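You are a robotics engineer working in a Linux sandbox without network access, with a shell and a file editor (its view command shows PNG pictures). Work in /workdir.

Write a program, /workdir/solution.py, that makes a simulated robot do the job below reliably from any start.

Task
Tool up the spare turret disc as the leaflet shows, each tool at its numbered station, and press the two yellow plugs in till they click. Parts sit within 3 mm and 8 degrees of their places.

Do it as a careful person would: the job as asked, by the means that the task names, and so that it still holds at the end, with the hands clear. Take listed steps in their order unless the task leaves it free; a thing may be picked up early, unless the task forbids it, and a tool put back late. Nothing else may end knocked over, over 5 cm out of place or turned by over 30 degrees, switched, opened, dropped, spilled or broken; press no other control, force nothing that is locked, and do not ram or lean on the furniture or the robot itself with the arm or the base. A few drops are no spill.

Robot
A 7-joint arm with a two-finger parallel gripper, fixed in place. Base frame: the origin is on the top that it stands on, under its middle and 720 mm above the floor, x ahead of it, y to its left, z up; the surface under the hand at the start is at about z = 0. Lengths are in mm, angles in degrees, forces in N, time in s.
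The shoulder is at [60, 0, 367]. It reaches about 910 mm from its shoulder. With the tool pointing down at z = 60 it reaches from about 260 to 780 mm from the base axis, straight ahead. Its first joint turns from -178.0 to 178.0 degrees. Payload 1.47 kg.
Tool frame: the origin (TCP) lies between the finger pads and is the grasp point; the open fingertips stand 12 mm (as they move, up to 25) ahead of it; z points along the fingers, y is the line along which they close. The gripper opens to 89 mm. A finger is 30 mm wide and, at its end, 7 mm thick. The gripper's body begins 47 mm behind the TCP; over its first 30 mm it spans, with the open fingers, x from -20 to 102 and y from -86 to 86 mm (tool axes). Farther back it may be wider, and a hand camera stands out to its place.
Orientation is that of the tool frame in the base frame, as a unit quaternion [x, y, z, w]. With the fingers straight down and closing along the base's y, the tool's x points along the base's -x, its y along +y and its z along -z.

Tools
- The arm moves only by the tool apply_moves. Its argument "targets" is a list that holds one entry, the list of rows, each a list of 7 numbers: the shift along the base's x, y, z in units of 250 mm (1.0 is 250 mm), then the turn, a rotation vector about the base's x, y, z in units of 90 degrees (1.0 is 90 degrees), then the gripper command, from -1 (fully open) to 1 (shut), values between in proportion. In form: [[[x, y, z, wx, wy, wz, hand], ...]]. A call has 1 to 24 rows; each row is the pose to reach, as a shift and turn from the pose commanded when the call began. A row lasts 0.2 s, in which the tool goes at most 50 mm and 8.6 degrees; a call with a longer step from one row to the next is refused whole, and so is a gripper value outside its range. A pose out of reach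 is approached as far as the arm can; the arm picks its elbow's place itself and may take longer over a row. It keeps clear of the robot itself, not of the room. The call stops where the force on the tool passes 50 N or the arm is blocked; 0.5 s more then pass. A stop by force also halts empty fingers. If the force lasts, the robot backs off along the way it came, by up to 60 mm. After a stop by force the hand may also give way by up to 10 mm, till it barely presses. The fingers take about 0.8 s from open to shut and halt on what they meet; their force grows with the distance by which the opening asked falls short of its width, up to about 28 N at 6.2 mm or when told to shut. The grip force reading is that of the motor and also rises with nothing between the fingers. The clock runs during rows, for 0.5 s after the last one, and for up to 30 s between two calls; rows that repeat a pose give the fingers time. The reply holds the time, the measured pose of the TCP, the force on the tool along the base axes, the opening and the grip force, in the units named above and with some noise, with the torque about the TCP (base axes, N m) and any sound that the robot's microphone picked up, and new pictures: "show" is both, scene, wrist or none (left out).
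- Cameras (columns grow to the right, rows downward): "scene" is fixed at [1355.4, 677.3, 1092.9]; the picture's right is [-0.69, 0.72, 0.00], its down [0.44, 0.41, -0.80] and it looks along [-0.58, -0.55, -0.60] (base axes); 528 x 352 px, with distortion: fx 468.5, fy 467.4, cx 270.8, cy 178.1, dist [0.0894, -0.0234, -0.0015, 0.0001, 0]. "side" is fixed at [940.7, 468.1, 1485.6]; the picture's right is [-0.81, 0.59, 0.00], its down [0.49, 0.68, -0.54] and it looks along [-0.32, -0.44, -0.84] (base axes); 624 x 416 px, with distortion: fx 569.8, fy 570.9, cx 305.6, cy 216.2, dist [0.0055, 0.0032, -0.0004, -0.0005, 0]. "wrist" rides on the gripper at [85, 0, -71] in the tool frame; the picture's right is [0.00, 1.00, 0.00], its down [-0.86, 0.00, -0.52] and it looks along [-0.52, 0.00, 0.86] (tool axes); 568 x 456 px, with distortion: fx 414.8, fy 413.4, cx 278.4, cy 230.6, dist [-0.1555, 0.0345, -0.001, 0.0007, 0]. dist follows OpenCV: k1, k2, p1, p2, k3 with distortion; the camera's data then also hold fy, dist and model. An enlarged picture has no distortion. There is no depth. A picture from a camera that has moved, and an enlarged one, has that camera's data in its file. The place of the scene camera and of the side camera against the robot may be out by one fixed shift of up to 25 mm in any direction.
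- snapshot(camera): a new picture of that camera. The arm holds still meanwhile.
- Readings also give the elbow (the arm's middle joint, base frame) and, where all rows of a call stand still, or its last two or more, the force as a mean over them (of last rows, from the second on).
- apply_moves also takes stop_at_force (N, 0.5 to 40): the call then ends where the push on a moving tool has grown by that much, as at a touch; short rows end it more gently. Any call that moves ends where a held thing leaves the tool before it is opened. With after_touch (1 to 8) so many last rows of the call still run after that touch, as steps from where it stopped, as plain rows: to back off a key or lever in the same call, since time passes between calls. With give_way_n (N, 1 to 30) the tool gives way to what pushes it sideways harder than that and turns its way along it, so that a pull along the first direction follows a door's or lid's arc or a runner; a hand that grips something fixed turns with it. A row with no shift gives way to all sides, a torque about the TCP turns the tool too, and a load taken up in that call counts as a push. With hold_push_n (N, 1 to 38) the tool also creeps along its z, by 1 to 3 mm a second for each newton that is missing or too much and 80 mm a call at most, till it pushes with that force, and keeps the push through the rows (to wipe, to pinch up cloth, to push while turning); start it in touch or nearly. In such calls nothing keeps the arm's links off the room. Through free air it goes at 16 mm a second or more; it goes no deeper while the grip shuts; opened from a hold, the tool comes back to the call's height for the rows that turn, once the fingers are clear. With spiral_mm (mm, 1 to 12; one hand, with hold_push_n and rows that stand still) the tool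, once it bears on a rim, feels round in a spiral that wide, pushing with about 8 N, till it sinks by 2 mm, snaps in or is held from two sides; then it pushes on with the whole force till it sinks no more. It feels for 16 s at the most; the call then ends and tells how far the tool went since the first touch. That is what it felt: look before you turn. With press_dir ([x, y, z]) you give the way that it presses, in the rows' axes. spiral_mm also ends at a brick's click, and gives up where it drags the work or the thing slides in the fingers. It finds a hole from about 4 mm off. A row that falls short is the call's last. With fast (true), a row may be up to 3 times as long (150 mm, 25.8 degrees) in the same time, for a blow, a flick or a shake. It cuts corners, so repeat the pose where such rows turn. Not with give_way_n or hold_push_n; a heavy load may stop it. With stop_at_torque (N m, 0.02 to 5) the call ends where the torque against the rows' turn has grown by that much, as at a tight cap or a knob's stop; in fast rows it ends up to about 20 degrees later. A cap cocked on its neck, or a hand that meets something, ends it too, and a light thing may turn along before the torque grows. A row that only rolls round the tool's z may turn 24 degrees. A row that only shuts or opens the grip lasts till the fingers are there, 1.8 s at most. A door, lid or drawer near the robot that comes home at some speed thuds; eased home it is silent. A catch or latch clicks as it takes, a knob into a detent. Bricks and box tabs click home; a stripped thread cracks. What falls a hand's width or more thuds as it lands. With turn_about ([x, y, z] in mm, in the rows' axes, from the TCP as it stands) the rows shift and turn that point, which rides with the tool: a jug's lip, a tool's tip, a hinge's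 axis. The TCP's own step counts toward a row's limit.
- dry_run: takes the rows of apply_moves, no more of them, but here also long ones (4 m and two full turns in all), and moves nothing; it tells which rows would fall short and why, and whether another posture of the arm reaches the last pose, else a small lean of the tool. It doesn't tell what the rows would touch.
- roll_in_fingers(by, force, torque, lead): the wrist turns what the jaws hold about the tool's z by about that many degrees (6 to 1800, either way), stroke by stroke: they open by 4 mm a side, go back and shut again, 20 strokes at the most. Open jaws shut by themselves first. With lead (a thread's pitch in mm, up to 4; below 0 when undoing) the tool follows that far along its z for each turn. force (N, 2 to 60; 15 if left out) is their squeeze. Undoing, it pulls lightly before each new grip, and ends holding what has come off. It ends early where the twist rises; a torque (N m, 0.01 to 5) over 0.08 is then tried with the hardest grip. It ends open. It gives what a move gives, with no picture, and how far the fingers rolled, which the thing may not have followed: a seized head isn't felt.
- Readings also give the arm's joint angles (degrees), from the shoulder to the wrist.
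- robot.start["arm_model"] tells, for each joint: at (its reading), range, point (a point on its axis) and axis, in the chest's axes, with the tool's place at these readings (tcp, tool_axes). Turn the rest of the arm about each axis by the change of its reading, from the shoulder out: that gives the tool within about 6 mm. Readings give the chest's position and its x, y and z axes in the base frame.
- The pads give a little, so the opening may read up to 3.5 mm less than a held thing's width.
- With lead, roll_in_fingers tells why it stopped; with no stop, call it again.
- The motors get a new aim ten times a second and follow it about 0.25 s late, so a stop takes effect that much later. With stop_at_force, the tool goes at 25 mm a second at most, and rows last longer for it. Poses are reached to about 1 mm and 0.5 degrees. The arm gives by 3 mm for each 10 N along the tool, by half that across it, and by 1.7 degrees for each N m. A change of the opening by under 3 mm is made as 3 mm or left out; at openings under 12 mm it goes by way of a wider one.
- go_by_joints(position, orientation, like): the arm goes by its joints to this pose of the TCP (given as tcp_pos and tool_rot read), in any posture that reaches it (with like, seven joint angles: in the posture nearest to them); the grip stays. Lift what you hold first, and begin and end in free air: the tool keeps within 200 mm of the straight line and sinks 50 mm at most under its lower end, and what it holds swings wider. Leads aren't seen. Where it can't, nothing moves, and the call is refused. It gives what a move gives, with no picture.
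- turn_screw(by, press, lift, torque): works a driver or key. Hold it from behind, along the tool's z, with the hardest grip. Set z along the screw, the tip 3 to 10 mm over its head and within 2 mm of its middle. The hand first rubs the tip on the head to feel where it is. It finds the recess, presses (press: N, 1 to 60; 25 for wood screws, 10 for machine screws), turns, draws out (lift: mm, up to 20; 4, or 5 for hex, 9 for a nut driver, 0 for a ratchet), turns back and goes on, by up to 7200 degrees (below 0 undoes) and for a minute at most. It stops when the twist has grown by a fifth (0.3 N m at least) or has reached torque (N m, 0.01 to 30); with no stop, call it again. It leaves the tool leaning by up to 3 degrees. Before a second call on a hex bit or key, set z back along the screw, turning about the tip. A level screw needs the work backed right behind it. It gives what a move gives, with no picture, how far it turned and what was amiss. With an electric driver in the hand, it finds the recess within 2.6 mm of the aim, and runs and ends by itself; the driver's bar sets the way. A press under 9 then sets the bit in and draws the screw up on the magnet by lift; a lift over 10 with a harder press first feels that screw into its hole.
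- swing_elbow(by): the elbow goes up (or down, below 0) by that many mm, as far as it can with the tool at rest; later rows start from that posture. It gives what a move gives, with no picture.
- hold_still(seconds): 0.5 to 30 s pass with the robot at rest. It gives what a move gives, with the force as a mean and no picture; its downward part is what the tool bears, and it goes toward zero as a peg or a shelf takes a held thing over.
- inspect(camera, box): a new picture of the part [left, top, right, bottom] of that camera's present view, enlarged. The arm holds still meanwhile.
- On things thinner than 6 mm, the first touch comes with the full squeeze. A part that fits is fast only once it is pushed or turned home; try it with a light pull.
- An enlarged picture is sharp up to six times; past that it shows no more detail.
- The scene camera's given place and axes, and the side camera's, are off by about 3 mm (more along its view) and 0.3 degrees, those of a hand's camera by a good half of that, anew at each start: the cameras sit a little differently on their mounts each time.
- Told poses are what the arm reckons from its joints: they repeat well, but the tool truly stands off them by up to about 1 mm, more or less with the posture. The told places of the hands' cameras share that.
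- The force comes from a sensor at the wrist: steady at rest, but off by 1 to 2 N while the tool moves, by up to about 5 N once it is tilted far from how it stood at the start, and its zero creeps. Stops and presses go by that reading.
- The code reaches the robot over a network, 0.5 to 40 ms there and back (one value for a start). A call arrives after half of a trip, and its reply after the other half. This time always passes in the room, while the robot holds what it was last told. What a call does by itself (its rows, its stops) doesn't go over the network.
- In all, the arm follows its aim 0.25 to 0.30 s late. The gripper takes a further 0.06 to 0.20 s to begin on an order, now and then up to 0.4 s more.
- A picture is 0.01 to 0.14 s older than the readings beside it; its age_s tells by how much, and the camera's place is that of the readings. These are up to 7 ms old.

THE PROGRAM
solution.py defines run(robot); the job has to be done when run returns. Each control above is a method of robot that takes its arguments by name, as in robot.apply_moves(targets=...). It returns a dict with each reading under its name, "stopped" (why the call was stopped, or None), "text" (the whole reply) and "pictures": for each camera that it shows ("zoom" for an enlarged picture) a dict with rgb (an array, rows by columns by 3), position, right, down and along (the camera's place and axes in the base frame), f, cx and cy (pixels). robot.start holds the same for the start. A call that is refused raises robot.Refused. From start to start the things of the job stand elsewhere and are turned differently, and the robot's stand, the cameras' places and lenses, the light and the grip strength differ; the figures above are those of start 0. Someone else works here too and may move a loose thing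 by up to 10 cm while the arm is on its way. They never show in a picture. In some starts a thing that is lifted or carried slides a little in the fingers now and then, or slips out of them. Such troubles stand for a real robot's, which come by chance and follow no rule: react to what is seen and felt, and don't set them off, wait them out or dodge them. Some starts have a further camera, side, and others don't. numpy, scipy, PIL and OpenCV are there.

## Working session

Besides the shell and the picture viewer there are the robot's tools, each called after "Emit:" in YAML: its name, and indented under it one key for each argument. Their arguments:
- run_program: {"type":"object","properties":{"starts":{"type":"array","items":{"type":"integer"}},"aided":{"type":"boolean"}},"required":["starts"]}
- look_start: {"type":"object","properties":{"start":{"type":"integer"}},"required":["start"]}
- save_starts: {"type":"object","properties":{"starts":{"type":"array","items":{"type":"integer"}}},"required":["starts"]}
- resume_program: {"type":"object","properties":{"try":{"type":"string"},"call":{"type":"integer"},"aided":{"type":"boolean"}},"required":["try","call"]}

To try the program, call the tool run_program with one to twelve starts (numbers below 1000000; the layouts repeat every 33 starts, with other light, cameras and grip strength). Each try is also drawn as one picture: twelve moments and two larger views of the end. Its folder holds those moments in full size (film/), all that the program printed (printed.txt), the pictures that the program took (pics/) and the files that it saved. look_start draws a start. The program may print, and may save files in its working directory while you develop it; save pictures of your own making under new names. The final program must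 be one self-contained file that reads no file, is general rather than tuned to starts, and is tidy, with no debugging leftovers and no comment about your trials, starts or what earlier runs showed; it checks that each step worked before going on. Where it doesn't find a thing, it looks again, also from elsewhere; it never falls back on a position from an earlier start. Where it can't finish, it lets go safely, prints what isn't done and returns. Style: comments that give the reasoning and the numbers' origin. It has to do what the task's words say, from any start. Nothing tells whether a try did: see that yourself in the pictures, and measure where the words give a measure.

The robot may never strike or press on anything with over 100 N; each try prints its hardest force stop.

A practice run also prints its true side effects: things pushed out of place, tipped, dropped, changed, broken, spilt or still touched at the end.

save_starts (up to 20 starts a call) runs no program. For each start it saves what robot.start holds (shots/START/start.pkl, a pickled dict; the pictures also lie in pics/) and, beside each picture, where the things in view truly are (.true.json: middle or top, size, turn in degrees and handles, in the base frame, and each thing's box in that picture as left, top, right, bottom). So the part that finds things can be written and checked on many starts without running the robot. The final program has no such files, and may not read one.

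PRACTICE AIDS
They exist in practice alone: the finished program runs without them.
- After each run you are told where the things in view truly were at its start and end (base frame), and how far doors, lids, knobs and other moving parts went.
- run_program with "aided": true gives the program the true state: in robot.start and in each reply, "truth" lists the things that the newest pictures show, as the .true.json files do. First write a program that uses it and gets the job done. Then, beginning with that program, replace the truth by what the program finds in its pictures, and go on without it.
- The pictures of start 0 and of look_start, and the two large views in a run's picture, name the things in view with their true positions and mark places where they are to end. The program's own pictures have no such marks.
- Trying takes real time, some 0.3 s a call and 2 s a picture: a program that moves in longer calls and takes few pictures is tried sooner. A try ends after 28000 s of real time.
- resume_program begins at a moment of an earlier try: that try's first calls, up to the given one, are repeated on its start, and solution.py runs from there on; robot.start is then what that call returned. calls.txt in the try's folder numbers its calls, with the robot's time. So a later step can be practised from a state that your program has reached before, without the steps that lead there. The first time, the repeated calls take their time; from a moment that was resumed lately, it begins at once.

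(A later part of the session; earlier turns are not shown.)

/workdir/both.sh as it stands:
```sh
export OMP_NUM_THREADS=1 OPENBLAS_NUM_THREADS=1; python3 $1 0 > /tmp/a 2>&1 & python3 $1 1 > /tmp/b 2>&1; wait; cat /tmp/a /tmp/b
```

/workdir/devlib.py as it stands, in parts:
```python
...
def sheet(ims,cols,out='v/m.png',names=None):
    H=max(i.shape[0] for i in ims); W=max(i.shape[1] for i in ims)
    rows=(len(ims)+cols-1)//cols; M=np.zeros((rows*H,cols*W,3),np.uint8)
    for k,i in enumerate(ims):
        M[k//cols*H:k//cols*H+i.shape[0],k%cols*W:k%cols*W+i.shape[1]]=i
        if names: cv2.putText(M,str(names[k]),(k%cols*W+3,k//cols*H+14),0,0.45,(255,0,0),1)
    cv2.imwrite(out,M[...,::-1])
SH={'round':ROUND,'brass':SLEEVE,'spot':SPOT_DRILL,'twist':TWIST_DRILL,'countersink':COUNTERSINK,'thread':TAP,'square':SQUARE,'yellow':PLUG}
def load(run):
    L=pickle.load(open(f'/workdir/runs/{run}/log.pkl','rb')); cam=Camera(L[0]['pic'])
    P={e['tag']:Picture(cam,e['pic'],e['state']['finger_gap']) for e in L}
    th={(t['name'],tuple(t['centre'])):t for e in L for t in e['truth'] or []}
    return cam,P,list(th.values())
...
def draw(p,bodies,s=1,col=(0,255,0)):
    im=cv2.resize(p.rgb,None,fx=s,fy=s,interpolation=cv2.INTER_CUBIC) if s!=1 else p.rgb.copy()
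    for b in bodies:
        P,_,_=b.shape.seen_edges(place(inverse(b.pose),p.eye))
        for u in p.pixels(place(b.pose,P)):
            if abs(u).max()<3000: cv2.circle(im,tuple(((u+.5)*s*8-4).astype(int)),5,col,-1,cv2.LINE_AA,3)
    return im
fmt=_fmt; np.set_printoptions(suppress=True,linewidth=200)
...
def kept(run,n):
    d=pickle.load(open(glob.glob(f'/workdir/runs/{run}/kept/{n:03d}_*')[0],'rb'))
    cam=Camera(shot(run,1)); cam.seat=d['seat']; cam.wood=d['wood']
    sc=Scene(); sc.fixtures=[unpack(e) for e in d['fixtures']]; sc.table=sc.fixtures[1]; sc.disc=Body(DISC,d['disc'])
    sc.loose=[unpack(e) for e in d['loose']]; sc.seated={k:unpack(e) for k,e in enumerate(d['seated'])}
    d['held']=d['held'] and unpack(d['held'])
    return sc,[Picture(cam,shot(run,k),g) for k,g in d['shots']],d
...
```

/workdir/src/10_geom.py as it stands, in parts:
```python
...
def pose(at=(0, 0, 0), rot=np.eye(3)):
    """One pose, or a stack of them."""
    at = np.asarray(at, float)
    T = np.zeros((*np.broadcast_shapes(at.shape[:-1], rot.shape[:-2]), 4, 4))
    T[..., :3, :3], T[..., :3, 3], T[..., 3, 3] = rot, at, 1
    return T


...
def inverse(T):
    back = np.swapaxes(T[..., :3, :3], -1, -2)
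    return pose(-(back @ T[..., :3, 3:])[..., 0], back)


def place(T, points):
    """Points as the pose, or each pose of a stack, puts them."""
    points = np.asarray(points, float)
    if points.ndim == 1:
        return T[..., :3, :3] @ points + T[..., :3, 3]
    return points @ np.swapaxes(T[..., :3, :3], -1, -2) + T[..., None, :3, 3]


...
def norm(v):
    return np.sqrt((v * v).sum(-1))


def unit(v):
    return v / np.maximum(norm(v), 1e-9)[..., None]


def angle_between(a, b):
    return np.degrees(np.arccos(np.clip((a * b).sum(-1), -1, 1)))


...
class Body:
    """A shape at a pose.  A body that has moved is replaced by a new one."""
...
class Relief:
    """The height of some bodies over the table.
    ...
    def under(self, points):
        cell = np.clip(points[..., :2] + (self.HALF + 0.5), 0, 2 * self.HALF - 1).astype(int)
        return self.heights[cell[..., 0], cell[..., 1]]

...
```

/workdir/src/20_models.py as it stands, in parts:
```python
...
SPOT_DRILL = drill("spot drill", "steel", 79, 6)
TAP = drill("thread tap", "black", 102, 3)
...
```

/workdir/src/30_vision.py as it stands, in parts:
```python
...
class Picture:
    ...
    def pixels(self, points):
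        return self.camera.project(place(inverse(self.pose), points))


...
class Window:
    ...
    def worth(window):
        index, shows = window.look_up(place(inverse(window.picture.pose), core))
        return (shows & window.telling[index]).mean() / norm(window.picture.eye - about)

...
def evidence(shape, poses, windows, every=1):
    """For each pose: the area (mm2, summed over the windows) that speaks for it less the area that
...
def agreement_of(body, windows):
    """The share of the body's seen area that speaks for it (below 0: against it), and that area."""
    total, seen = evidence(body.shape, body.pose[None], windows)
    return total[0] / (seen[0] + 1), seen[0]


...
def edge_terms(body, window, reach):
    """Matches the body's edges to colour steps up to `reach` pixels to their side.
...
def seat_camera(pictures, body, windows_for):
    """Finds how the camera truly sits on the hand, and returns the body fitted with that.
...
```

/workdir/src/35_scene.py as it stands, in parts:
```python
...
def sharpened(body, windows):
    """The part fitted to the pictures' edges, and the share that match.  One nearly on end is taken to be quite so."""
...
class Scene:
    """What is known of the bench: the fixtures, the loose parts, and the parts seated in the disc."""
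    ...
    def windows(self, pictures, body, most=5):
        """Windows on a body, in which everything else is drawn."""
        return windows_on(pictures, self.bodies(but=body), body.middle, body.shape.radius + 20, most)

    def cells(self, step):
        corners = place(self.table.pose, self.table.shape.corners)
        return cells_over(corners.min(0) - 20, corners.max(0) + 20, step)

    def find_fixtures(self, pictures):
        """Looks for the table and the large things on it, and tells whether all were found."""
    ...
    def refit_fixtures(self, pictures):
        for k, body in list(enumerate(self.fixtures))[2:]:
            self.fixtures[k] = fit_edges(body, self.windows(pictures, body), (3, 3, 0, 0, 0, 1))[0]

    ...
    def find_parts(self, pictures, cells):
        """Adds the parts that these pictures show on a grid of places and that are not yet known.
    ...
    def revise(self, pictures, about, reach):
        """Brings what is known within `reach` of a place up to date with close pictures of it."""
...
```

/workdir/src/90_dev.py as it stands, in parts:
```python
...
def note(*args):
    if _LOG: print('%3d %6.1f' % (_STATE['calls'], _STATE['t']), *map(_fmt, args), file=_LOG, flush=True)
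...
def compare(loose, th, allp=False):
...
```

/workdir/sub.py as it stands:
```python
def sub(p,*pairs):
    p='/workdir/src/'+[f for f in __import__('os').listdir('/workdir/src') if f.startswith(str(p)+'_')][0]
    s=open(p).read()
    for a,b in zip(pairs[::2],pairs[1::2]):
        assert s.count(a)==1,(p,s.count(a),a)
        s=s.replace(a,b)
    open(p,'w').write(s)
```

View /workdir/v/m.png

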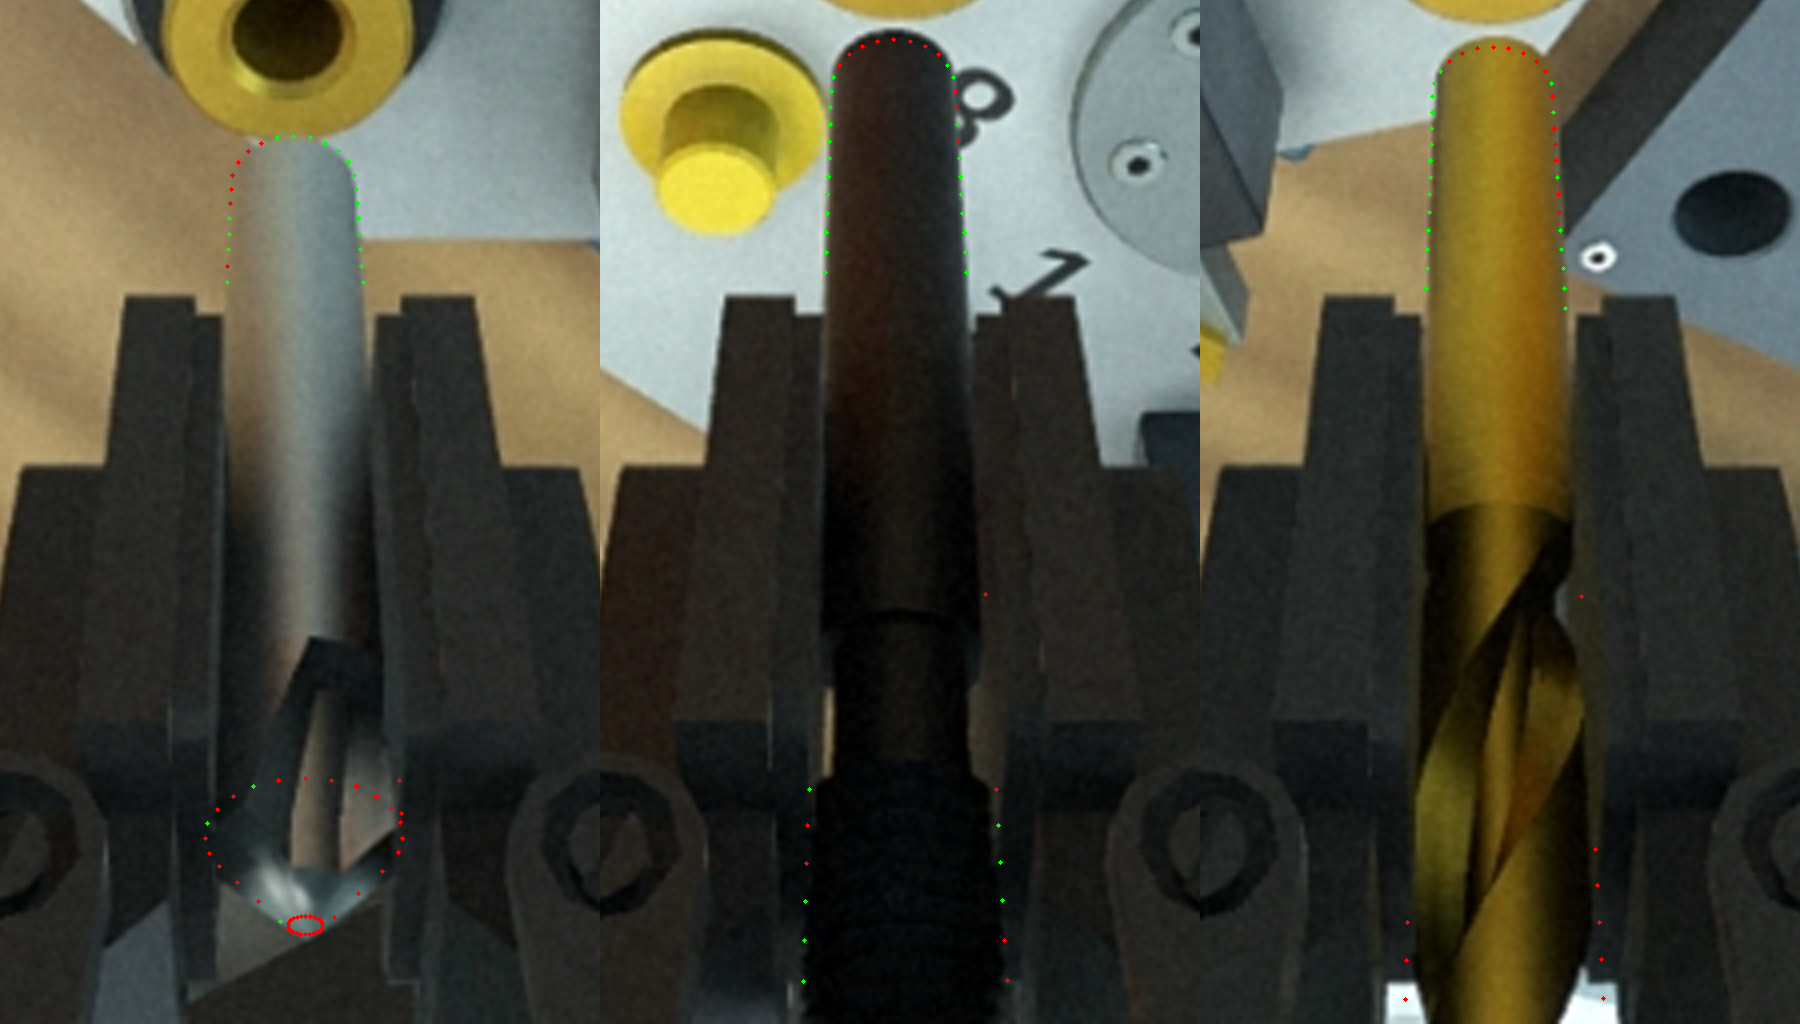

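```bash
cd /workdir
python3 - <<'E'
from sub import sub
sub(30,'''    Returns the pixels that each edge point should move, its weight, the point in the camera's
    frame, and how many pixels a shift of the point by 1 mm along each axis is worth.''','''    Returns for each edge point the pixels that it should move, how clear that step is, how much edge it
    stands for, its place in the camera's frame, and how many pixels a shift by 1 mm along each axis is worth.''',
'''        return spans, spans, points, points''','''        return spans, spans, spans, points, points''',
'''    weights = np.clip((contrast[best] - 0.02) / 0.07, 0, 1) * np.minimum(spans / 4, 1)
''','''''',
'''    return moves, weights, points, rates''','''    return moves, np.clip((contrast[best] - 0.02) / 0.07, 0, 1), np.minimum(spans / 4, 1), points, rates''',
'''            moves, weights, points, rates = edge_terms(body, window, reach)''','''            *found, points, rates = edge_terms(body, window, reach)''',
'''np.column_stack([moves, weights, rates @ R.T,''','''np.column_stack([*found, rates @ R.T,''',
'''        moves, weights, J = terms[:, 0], terms[:, 1], terms[:, 2:] @ freedom''','''        (moves, clear, sizes), J = terms[:, :3].T, terms[:, 3:] @ freedom''',
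'''trust = weights / (1''','''trust = clear * sizes / (1''',
'''    matched = weights @ (abs(moves - J @ step) < 0.8) / max(len(weights), 1)''','''    matched = (clear * sizes) @ (abs(moves - J @ step) < 0.8) / (sizes.sum() + 1)''')
sub(20,'''    "steel": [((0.0, -0.21, -0.3), (0.3, 0.04, 0.03)), ((-0.4, -0.09, -0.14), (0.17, 0.055, 0.05))],''',
'''    "steel": [((0.0, -0.21, -0.3), (0.3, 0.04, 0.03)), ((-0.4, -0.09, -0.14), (0.17, 0.055, 0.05)),
              ((-0.3, -0.05, -0.06), (0.12, 0.04, 0.05))],''')
E
cat > t5.py <<'E'
# regression of the part finder on stored pictures
from devlib import *
def shifted(sc,b,pics):
    w=sc.windows(pics,b); ax=unit(b.pose[:3,2]*[1,1,0]+1e-3*X); side=np.cross(Z,ax); L=b.shape.length
    S=[side*16,-side*16]+([ax*L*.7,-ax*L*.7] if abs(b.pose[2,2])<.6 else [ax*16,-ax*16])
    t,a=evidence(b.shape,pose(np.array([0*Z]+S))@b.pose,w); return t/(a+1)
def listing(tag,sc,pics,th,about=None):
    for b in sc.loose:
        if not hasattr(b,'note'): continue
        t=min(th,key=lambda t:norm(b.middle-t['centre'])); real=norm(b.middle-t['centre'])<25
        ok=real and SH.get(t['name'].split()[0]) is b.shape
        if not ok or b.shape.paint=='steel' or b.shape is TAP or b.note[2]<.3: print(tag,'ok   ' if ok else 'WRONG' if real else 'GHOST',b.shape.name,np.int_(b.middle),'T%d'%angle_between(b.pose[:3,2],Z),fmt(b.note),shifted(sc,b,pics).round(2))
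    for t in th:
        if t['name'].split()[0] in SH and (about is None or norm((t['centre']-about)[:2])<40) and min(norm(b.middle-t['centre']) for b in sc.loose+list(sc.seated.values()))>15: print(tag,'MISSING',t['name'],t['centre'],t['tilt'])
if __name__=='__main__':
  half=int(sys.argv[1])
  for f in sorted(glob.glob('runs/014_start0/kept/*'))[half::2]:
    n=int(os.path.basename(f)[:3])
    if f.endswith(('close.pkl','survey.pkl','search.pkl')):
        sc,pics,d=kept('014_start0',n); th=d['truth']
        if d['tag']=='close':
            sc.loose=[b for b in sc.loose if b.shape.paint!='steel' and b.shape is not TAP or abs(b.pose[2,2])>.6]
            sc.revise(pics,d['about'],110); listing(n,sc,pics,th,d['about'])
        else:
            sc.loose=[]; sc.find_parts(pics,sc.cells(4)); listing('S%d'%n,sc,pics,th)
E
time bash both.sh t5.py
```

```text
S1 ok    thread tap [  62 -285   56] T0 (1437.97 0.84 0.61) [ 0.84 -0.46 -0.7   0.16  0.15]
S1 ok    spot drill [   6 -286   45] T0 (737.23 0.58 0.54) [ 0.56 -0.29 -0.6  -0.08 -0.19]
S1 ok    countersink [  12 -401   44] T0 (3027.65 0.82 0.65) [ 0.83 -0.29 -0.36 -0.15 -0.13]
S1 GHOST countersink [ 436 -264   11] T83 (773.85 0.33 0.09) [ 0.32  0.46 -0.11 -0.04  0.16]
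17 GHOST countersink [ 455 -294   68] T72 (302.73 0.44 0.13) [ 0.33  0.01  0.18 -0.73  0.  ]
27 GHOST countersink [ 363 -390   92] T4 (445.64 0.41 0.14) [ 0.31 -0.29  0.11  0.42  0.13]
37 GHOST countersink [ 430 -234   46] T9 (390.12 0.35 0.11) [ 0.3   0.12 -0.06  0.19  0.01]
37 GHOST countersink [ 326 -198   63] T96 (456.69 0.31 0.16) [ 0.3   0.25 -0.03  0.09  0.2 ]
37 GHOST countersink [ 412 -256   59] T88 (645.52 0.33 0.09) [ 0.26  0.   -0.34 -0.03 -0.08]
37 GHOST countersink [ 336 -266   58] T85 (823.77 0.35 0.24) [ 0.34  0.18  0.02 -0.04  0.09]
37 GHOST countersink [ 322 -273   68] T73 (551.62 0.28 0.21) [0.27 0.15 0.13 0.2  0.26]
37 GHOST countersink [ 413 -301   62] T84 (501.13 0.32 0.12) [ 0.25 -0.01 -0.17  0.22  0.02]
47 GHOST countersink [ 259 -271   67] T84 (595.08 0.25 0.12) [ 0.26  0.1  -0.    0.11 -0.1 ]
51 GHOST thread tap [ 109 -331   36] T79 (331.98 0.36 0.12) [ 0.33 -0.18 -0.02 -0.87 -0.65]
51 GHOST spot drill [ 217 -389   49] T86 (300.24 0.22 0.10) [ 0.19 -0.28 -0.41  0.11 -0.14]
51 GHOST countersink [ 335 -354  104] T82 (307.66 0.69 0.30) [0.64 0.37 0.44 0.63 0.  ]
57 GHOST thread tap [ -77 -283   29] T90 (414.15 0.37 0.40) [ 0.45 -0.35 -0.63  0.57 -0.46]
59 GHOST thread tap [ -77 -276   31] T87 (434.02 0.45 0.24) [ 0.5  -0.73 -0.22 -0.25  0.36]
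65 GHOST thread tap [ -25 -323   34] T103 (619.70 0.40 0.37) [ 0.48  0.29 -0.89 -0.4   0.08]
71 ok    countersink [  12 -399   44] T0 (1388.49 0.84 0.64) [ 0.87 -0.26 -0.46 -0.3  -0.26]
71 GHOST thread tap [ -18 -318   30] T90 (627.86 0.37 0.43) [ 0.49 -0.82 -0.48  0.19 -0.49]
71 GHOST thread tap [  90 -318   31] T91 (557.19 0.33 0.44) [ 0.34 -0.63 -0.62 -0.42  0.22]
77 GHOST countersink [ 304 -267   62] T78 (1047.75 0.41 0.14) [ 0.36  0.12  0.07  0.09 -0.24]
77 GHOST spot drill [ 253 -261   56] T91 (534.70 0.32 0.19) [ 0.33 -0.62  0.07  0.43 -0.02]
77 GHOST countersink [ 258 -282   67] T79 (406.51 0.29 0.16) [ 0.28 -0.29 -0.07  0.01  0.03]
77 GHOST countersink [ 315 -268   62] T86 (614.41 0.28 0.15) [ 0.26 -0.01  0.2   0.12  0.05]
79 ok    thread tap [  62 -285   57] T0 (1070.94 0.90 0.71) [ 0.9   0.06 -0.1  -0.33 -0.26]
79 ok    spot drill [   6 -285   44] T0 (668.78 0.71 0.52) [ 0.69 -0.17 -0.46 -0.18 -0.22]
87 ok    spot drill [  60 -451   39] T0 (447.85 0.46 0.52) [ 0.44 -0.38 -0.54 -0.57 -0.45]
89 GHOST countersink [ 288 -272   65] T81 (921.15 0.39 0.24) [ 0.42  0.15  0.25  0.11 -0.12]
89 GHOST countersink [ 258 -279   68] T74 (557.24 0.34 0.14) [ 0.34 -0.19 -0.09  0.27  0.18]
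89 GHOST spot drill [ 331 -275   57] T98 (474.20 0.27 0.24) [ 0.25  0.23 -0.37 -0.18 -0.04]
89 GHOST countersink [ 265 -240   59] T85 (543.52 0.30 0.14) [ 0.29 -0.28  0.12  0.26 -0.04]
91 GHOST spot drill [ 227 -250   54] T90 (372.63 0.27 0.21) [ 0.3  -0.38 -0.18 -0.3  -0.  ]
91 GHOST countersink [ 271 -207   64] T77 (642.63 0.39 0.12) [ 0.28 -0.39 -0.02 -0.02 -0.55]
91 GHOST spot drill [ 291 -249   61] T93 (631.19 0.35 0.08) [ 0.29 -0.02 -0.03 -0.1   0.11]
91 GHOST spot drill [ 319 -268   68] T62 (579.52 0.31 0.16) [ 0.32 -0.02 -0.   -0.17 -0.35]
91 GHOST spot drill [ 309 -267   61] T90 (303.76 0.23 0.14) [ 0.19 -0.03 -0.01  0.08  0.01]
93 GHOST spot drill [ 327 -351   56] T86 (484.22 0.44 0.21) [ 0.49 -0.16 -0.36 -0.09 -0.02]
93 GHOST spot drill [ 373 -312   60] T83 (413.61 0.31 0.22) [ 0.29 -0.2  -0.38  0.06 -0.25]
93 GHOST countersink [ 266 -235   61] T86 (556.68 0.24 0.13) [ 0.22 -0.38 -0.01 -0.25 -0.06]
93 GHOST spot drill [ 228 -251   58] T95 (358.71 0.32 0.23) [ 0.31 -0.21 -0.33  0.07 -0.37]
93 GHOST countersink [ 311 -269   63] T82 (779.03 0.32 0.13) [0.33 0.13 0.1  0.06 0.03]
93 GHOST countersink [ 295 -295   62] T82 (646.19 0.29 0.14) [ 0.29  0.08  0.04  0.15 -0.18]
93 GHOST countersink [ 305 -278   68] T93 (484.47 0.24 0.16) [ 0.22  0.04  0.16 -0.19  0.06]
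93 GHOST countersink [ 431 -290   10] T83 (324.46 0.41 0.01) [ 0.43  0.51 -0.25  0.35 -0.14]
95 GHOST countersink [ 333 -312   96] T77 (687.53 0.25 0.11) [ 0.16 -0.1  -0.12 -0.15 -0.35]
95 GHOST spot drill [ 275 -274   59] T90 (726.53 0.39 0.18) [0.4  0.17 0.13 0.01 0.23]
95 GHOST spot drill [ 315 -272   59] T92 (424.05 0.36 0.17) [0.33 0.09 0.06 0.02 0.04]
95 GHOST countersink [ 267 -238   60] T83 (514.20 0.28 0.16) [ 0.26  0.06 -0.17 -0.04  0.3 ]
S97 ok    thread tap [  62 -285   55] T0 (1163.44 0.83 0.83) [ 0.85 -0.53 -0.66 -0.09 -0.2 ]
S97 ok    spot drill [  60 -453   38] T0 (937.11 0.45 0.61) [ 0.43 -0.81 -0.87 -0.67 -0.53]
S97 GHOST spot drill [ 430 -272   46] T95 (684.11 0.25 0.36) [ 0.26 -0.37 -0.21 -0.1   0.03]
S109 ok    spot drill [  60 -453   39] T0 (874.82 0.43 0.57) [ 0.41 -0.65 -0.79 -0.6  -0.47]
S109 GHOST countersink [ 433 -289   10] T84 (792.41 0.24 0.06) [ 0.26  0.5   0.    0.04 -0.19]
2 GHOST countersink [ 617 -341   10] T84 (368.30 0.40 0.10) [ 0.39 -0.17 -0.24  0.51  0.16]
42 GHOST spot drill [ 258 -193   56] T86 (409.26 0.36 0.07) [ 0.36 -0.05 -0.52 -0.05 -0.06]
42 GHOST countersink [ 175 -169   50] T23 (421.15 0.30 0.03) [0.35 0.04 0.1  0.42 0.18]
56 GHOST countersink [ 259 -239   59] T85 (815.24 0.49 0.15) [ 0.39 -0.24  0.01 -0.11 -0.14]
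56 GHOST countersink [ 273 -229   65] T87 (523.53 0.27 0.12) [ 0.46  0.17 -0.1   0.48 -0.04]
56 GHOST countersink [ 245 -254   60] T88 (398.21 0.29 0.11) [ 0.38 -0.04 -0.2  -0.26  0.36]
56 GHOST spot drill [ 305 -240   86] T89 (664.44 0.34 0.14) [ 0.16 -0.13 -0.01  0.08 -0.03]
56 GHOST countersink [ 297 -269   64] T80 (488.33 0.28 0.15) [ 0.3   0.01  0.12 -0.24 -0.11]
56 GHOST countersink [ 178 -139   98] T86 (303.71 0.40 0.11) [ 0.46  0.41  0.09 -0.46  0.03]
56 GHOST spot drill [ 328 -261   62] T93 (324.35 0.21 0.14) [ 0.16 -0.22 -0.11  0.05 -0.51]
58 GHOST countersink [ 320 -339   61] T81 (769.53 0.39 0.14) [ 0.42 -0.19  0.2   0.21 -0.14]
58 GHOST spot drill [ 384 -317   59] T92 (416.24 0.32 0.14) [ 0.27 -0.14 -0.42 -0.09 -0.16]
58 GHOST countersink [ 450 -278   35] T84 (764.95 0.39 0.22) [ 0.35  0.36 -0.95  0.06 -0.2 ]
58 GHOST countersink [ 297 -268   66] T78 (1054.27 0.44 0.19) [0.41 0.19 0.12 0.4  0.1 ]
58 GHOST countersink [ 319 -272   64] T83 (703.07 0.35 0.17) [0.25 0.07 0.13 0.14 0.2 ]
58 GHOST spot drill [ 318 -299   61] T89 (302.54 0.33 0.17) [ 0.34 -0.09  0.18 -0.15  0.48]
58 GHOST countersink [ 275 -218   59] T83 (333.61 0.26 0.13) [ 0.26  0.15 -0.16  0.29 -0.74]
64 GHOST spot drill [ 384 -324   55] T92 (472.39 0.38 0.10) [ 0.36 -0.16 -0.09 -0.03 -0.01]
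64 GHOST countersink [ 329 -353   65] T75 (666.27 0.35 0.09) [ 0.4  -0.23 -0.17  0.24 -0.04]
64 GHOST countersink [ 319 -302   62] T83 (676.35 0.29 0.11) [ 0.19 -0.13  0.13 -0.12  0.01]
64 GHOST countersink [ 326 -283   64] T82 (525.50 0.22 0.22) [ 0.19  0.14 -0.1  -0.21  0.06]
70 GHOST spot drill [ 201 -368   49] T89 (324.44 0.21 0.12) [ 0.17 -0.46 -0.62 -0.15 -0.03]
70 GHOST spot drill [ 274 -276   58] T87 (405.08 0.20 0.16) [ 0.22 -0.01 -0.11 -0.21 -0.  ]
70 GHOST countersink [ 252 -287   93] T85 (479.54 0.21 0.16) [ 0.26 -0.14 -0.02 -0.4   0.08]
76 GHOST countersink [ 362 -302   66] T77 (516.53 0.24 0.14) [ 0.21 -0.06 -0.16  0.16 -0.01]
76 GHOST countersink [ 289 -255   63] T85 (638.85 0.46 0.17) [0.45 0.22 0.17 0.38 0.18]
76 GHOST spot drill [ 348 -367   57] T95 (376.12 0.51 0.13) [ 0.31  0.05 -0.31 -0.41 -0.11]
76 GHOST countersink [ 319 -339   60] T82 (477.88 0.29 0.15) [ 0.27 -0.13  0.17  0.29 -0.12]
76 GHOST countersink [ 291 -266   62] T81 (490.39 0.35 0.22) [ 0.27  0.11  0.14  0.11 -0.07]
76 GHOST countersink [ 310 -287   63] T87 (431.15 0.33 0.18) [0.36 0.12 0.04 0.02 0.02]
76 GHOST spot drill [ 430 -272   50] T89 (312.10 0.30 0.38) [ 0.3   0.09 -0.49  0.19  0.1 ]
78 ok    thread tap [  63 -284   56] T0 (1001.87 0.86 0.76) [ 0.88 -0.14 -0.51 -0.12 -0.09]
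78 MISSING spot drill [7.0, -286.0, 45.0] 0
80 ok    thread tap [  63 -285   57] T0 (953.33 0.91 0.78) [ 0.91 -0.43 -0.66 -0.29 -0.36]
80 ok    spot drill [   7 -285   45] T0 (400.66 0.59 0.47) [ 0.54 -0.44 -0.55 -0.25 -0.46]
88 GHOST spot drill [ 269 -207   57] T93 (679.15 0.50 0.20) [ 0.5  -0.34 -0.14  0.1  -0.15]
88 GHOST countersink [ 235 -256   62] T88 (722.96 0.31 0.15) [ 0.31 -0.07 -0.1   0.17  0.02]
88 GHOST countersink [ 283 -265   63] T82 (862.83 0.31 0.08) [ 0.23  0.12  0.11  0.14 -0.  ]
88 GHOST countersink [ 291 -252   62] T80 (679.84 0.30 0.16) [ 0.26 -0.02  0.05 -0.03 -0.07]
88 GHOST countersink [ 318 -279   62] T79 (564.32 0.27 0.17) [ 0.25 -0.09 -0.02  0.07 -0.18]
88 GHOST spot drill [ 320 -342   60] T95 (338.51 0.23 0.13) [ 0.21 -0.36 -0.17 -0.01  0.38]
88 GHOST spot drill [ 299 -275   60] T86 (333.92 0.27 0.12) [0.26 0.21 0.06 0.02 0.04]
90 GHOST spot drill [ 229 -253   55] T87 (458.18 0.37 0.15) [ 0.35 -0.2  -0.32 -0.21 -0.39]
90 GHOST countersink [ 157 -281   10] T84 (332.36 0.38 0.11) [ 0.39  0.37 -0.38  0.36  0.24]
90 GHOST countersink [ 102 -318   31] T89 (399.12 0.26 0.27) [ 0.25 -0.86 -0.2   0.09  0.06]
S96 ok    thread tap [  63 -285   56] T0 (1087.39 0.84 0.71) [ 0.83 -0.49 -0.54 -0.12 -0.33]
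S96 ok    spot drill [  60 -453   38] T0 (789.43 0.48 0.45) [ 0.43 -0.49 -0.67 -0.52 -0.5 ]
S96 GHOST countersink [ 431 -282   10] T86 (707.18 0.24 0.09) [ 0.22  0.41 -0.01  0.06  0.  ]
98 ok    thread tap [  63 -285   56] T0 (1057.04 0.91 0.72) [ 0.93 -0.23 -0.4  -0.3  -0.39]
S110 ok    spot drill [  61 -452   39] T0 (935.14 0.40 0.57) [ 0.39 -0.57 -0.69 -0.54 -0.45]
real	2m38.636s
user	4m27.014s
sys	0m1.671s
```

```bash
cd /workdir && cat > t4.py <<'E'
from devlib import *
ims=[]
def crop(p,at,r=60,size=400):
    u=p.pixels(at); s=414*r/norm(at-p.eye)
    if not(0<u[0]<568 and 0<u[1]<456): return None
    M=np.array([[size/2/s,0,size/2-u[0]*size/2/s],[0,size/2/s,size/2-u[1]*size/2/s]])
    return cv2.warpAffine(p.rgb,M,(size,size),flags=cv2.INTER_CUBIC)
at=np.array([7,-286,45.])
for n in (78,79,80):
    sc,pics,d=kept('014_start0',n)
    sc.loose=[b for b in sc.loose if b.shape is not SPOT_DRILL]
    b=Body(SPOT_DRILL,pose((7,-285.3,5.5))); w=sc.windows(pics,b); print(agreement_of(b,w),sharpened(b,w)[1],sharpened(b,w)[0].middle)
    ims+=[i for i in (crop(p,at) for p in pics) if i is not None]
sheet(ims,4)
E
python3 t4.py
```

```text
(np.float64(0.3009198720393282), np.float64(794.8191497243308)) 0.4873183624007208 [   7.42596354 -285.03381137   44.81876768]
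(np.float64(0.7051076939549384), np.float64(903.9177949235998)) 0.5327263755752529 [   6.65027898 -285.05755923   44.56474254]
(np.float64(0.5640493695247755), np.float64(711.8583765038472)) 0.500634836009378 [   7.5743757  -285.25253772   45.49094297]
```

View /workdir/v/m.png

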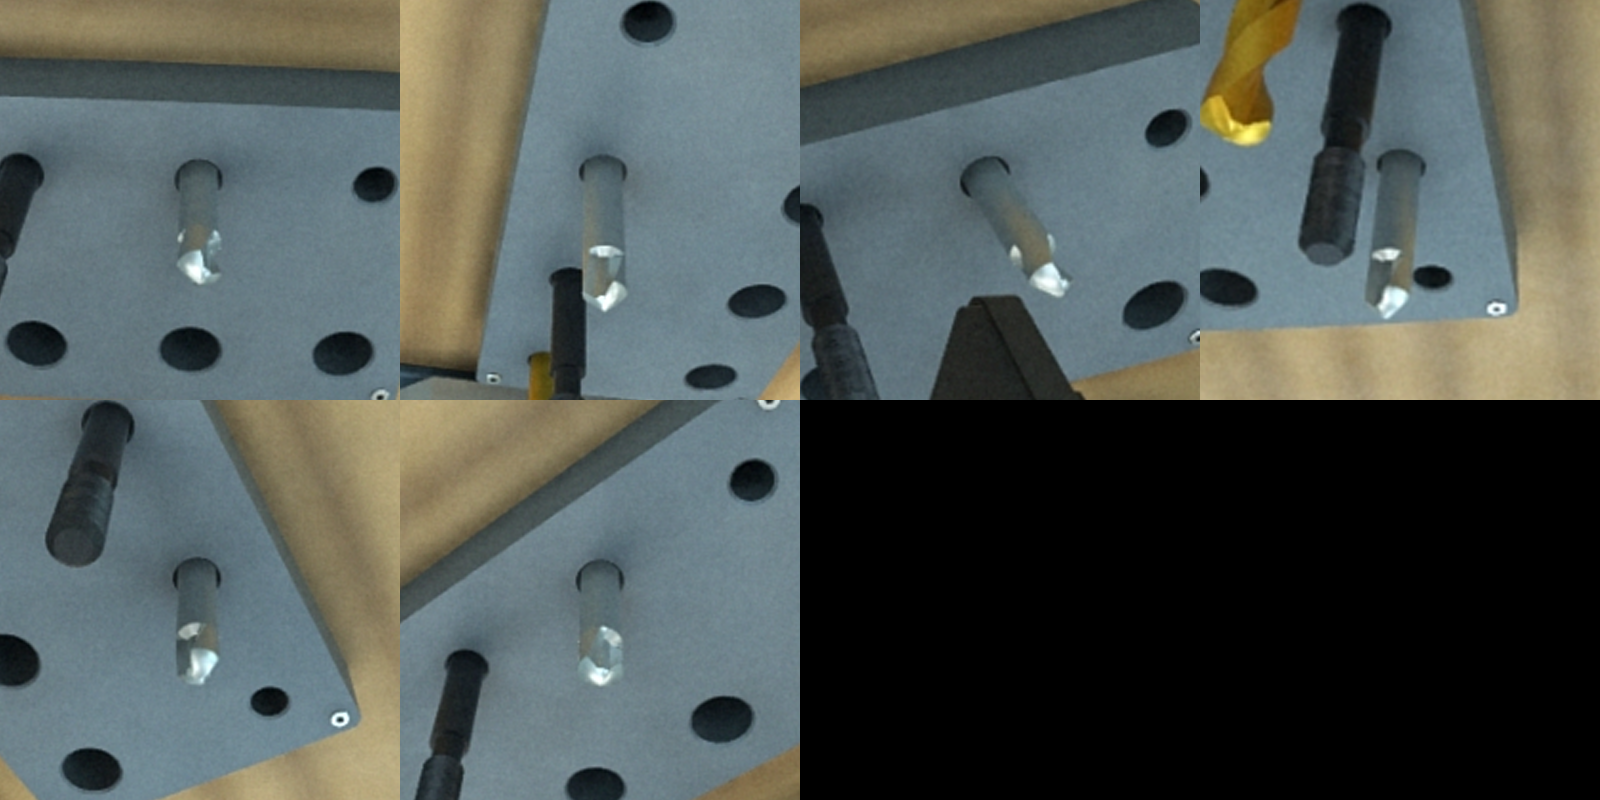

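```bash
cd /workdir && cat > t4.py <<'E'
from devlib import *
for n,vs in ((82,[359.5,417,432]),(100,[352.5,390]),(105,[326])):
    sc,pics,d=kept('014_start0',n); p=pics[0]; b=Body(d['held'].shape,p.hand.pose@d['held'].pose)
    e=place(inverse(b.pose),p.eye); r=unit(e*[1,1,0])*6; zs=np.arange(0,125,.5)
    V=p.pixels(place(b.pose,r+zs[:,None]*Z))[:,1]
    print(b.shape.name,[np.interp(v,V,zs).round(1) for v in vs])
E
python3 t4.py
python3 - <<'E'
from sub import sub
sub(35,'''            if total > max(0.8 * most, 300) and body.agreement > 0.2:
                body, matched = sharpened(body, windows)
                body.note = total, body.agreement, matched #dev
                on_board = Relief(self.fixtures).under(body.middle) > 60  # print is no part
                if total * (0.6 + matched) > least and not on_board:
''','''            # Shadows and dark sides can pass for a lying part, hardly for an upright one.
            enough = 0.06 if body.pose[2, 2] > 0.98 else 0.2
            if total > max(0.8 * most, 120) and body.agreement > 1.4 * enough:
                body, matched = sharpened(body, windows)
                body.note = total, body.agreement, matched #dev
                on_board = Relief(self.fixtures).under(body.middle) > 60  # print is no part
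                if total * (0.6 + matched) > least and min(matched - 0.3, body.agreement * matched - enough) > 0 and not on_board:
''')
E
cat > t6.py <<'E'
from t5 import *
for r in sorted(glob.glob('runs/011_*'))[int(sys.argv[1])::2]:
    cam,P,th=load(r[5:]); pics=[p for k,p in P.items() if k[0]=='s']; cal=[p for k,p in P.items() if k[0]=='c']
    sc=Scene(); t=time.time(); sc.find_fixtures(pics)
    sc.disc=seat_camera(pics[::2]+cal,sc.disc,lambda:sc.windows(cal,sc.disc)); sc.refit_fixtures(pics+cal)
    sc.find_parts(pics+cal,sc.cells(4))
    print(r[9:],round(time.time()-t),'min matched',min(b.note[2] for b in sc.loose).round(2),'min prod',min(b.note[2]*b.note[1] for b in sc.loose).round(2),compare(sc.loose,th))
E
time bash both.sh t6.py
```

```text
spot drill [np.float64(62.3), np.float64(79.2), np.float64(83.0)]
thread tap [np.float64(65.1), np.float64(76.1)]
twist drill [np.float64(57.2)]
start0 42 min matched 0.5 min prod 0.3 []
start14 35 min matched 0.36 min prod 0.22 ['WRONG spot drill for square holder [498 436  33] e[-2.0 8.6 5.5] T17/0 dy-144 (241.15 0.62 0.36)', 'EXTRA square holder [521.8 418.5 32.9] T0 (2803.76 0.50 0.57)']
start2 38 min matched 0.34 min prod 0.3 ['EXTRA thread tap [-226.8 110.0 51.3] T0 (512.93 0.88 0.34)']
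start25 34 min matched 0.42 min prod 0.21 []
start3 37 min matched 0.33 min prod 0.23 ['EXTRA spot drill [-283.6 92.0 15.4] T72 (164.45 0.73 0.33)']
start5 37 min matched 0.34 min prod 0.11 ['spot drill [ 207 -127   45] e[1.9 -4.4 -0.4] T0/0 dy0 (413.07 0.31 0.36)', 'countersink [ 168 -166   49] e[0.3 -4.1 -0.3] T0/0 dy0 (1278.85 0.50 0.34)', 'thread tap [247 -87  56] e[-3.2 2.0 0.0] T0/0 dy0 (1283.29 0.57 0.47)']
start13 44 min matched 0.4 min prod 0.23 ['EXTRA spot drill [-239.3 106.6 39.4] T0 (180.95 0.57 0.40)']
start15 41 min matched 0.46 min prod 0.26 ['round holder [779 150  32] e[2.7 2.1 -4.1] T0/0 dy0 (2147.29 0.66 0.58)', 'square holder [666  97  18] e[2.0 1.0 -2.8] T89/90 dy0 (7046.52 0.77 0.59)']
start21 39 min matched 0.52 min prod 0.33 ['EXTRA square holder [-173.0 141.8 129.0] T175 (395.23 0.75 0.61)']
start27 38 min matched 0.35 min prod 0.2 ['EXTRA spot drill [23.1 -640.4 62.0] T16 (345.18 0.52 0.40)']
start4 40 min matched 0.43 min prod 0.25 ['EXTRA thread tap [-235.9 105.4 51.2] T0 (172.79 0.67 0.50)']
start51 38 min matched 0.42 min prod 0.19 ['EXTRA spot drill [-182.3 126.5 104.5] T92 (269.63 0.50 0.53)']
real	4m1.011s
user	7m35.937s
sys	0m1.731s
```

```bash
cd /workdir && cat >> devlib.py <<'E'
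def crop(p,at,r=60,size=300,im=None):
    at=np.array(at,float); u=p.pixels(at); s=414*r/norm(at-p.eye)
    if not(0<u[0]<568 and 0<u[1]<456): return None
    im=p.rgb if im is None else im; k=im.shape[0]/456; u=(u+.5)*k; s*=k
    return cv2.warpAffine(im,np.array([[size/2/s,0,size/2-u[0]*size/2/s],[0,size/2/s,size/2-u[1]*size/2/s]]),(size,size),flags=cv2.INTER_CUBIC)
def crops(pics,at,r=60,size=300,B=None): return [i for i in (crop(p,at,r,size,draw(p,B,3) if B else None) for p in pics) if i is not None]
E
cat > t4.py <<'E'
from devlib import *
ims=[]
for r,at in (('011_start2',(-227,110,51)),('011_start21',(-173,142,129)),('011_start27',(23,-640,62)),('011_start14',(498,440,35))):
    cam,P,th=load(r); ims+=crops(list(P.values()),at,130)[:3]
sheet(ims,4)
E
python3 t4.py
```

```text
(no output)
```

View /workdir/v/m.png

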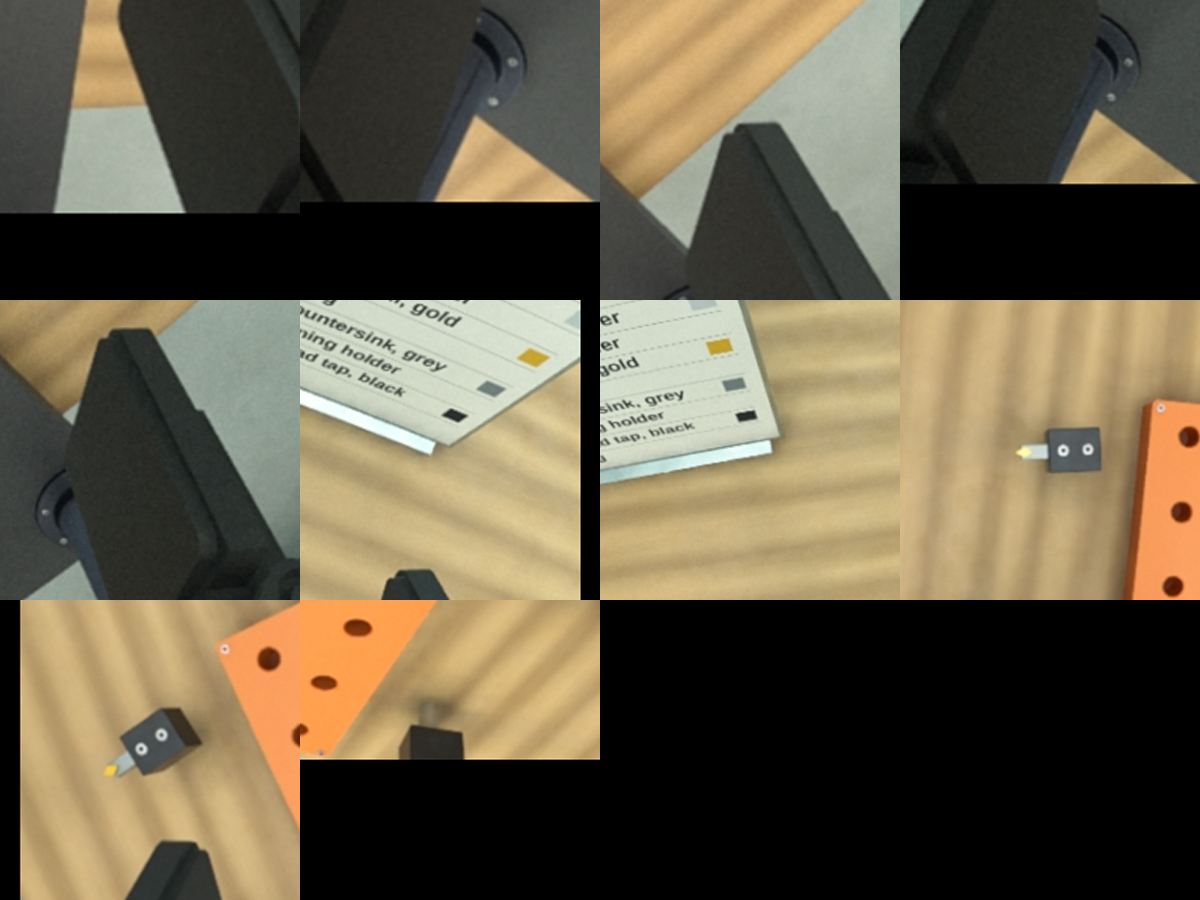

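```bash
cd /workdir && cat > t4.py <<'E'
from devlib import *
ims=[]
for s in (2,21,14,6):
    for f in sorted(glob.glob(f'shots/{s}/pics/*_s*.png'))[:2]:
        ims.append(cv2.imread(f)[...,::-1])
sheet(ims,3)
E
python3 t4.py
```

```text
(no output)
```

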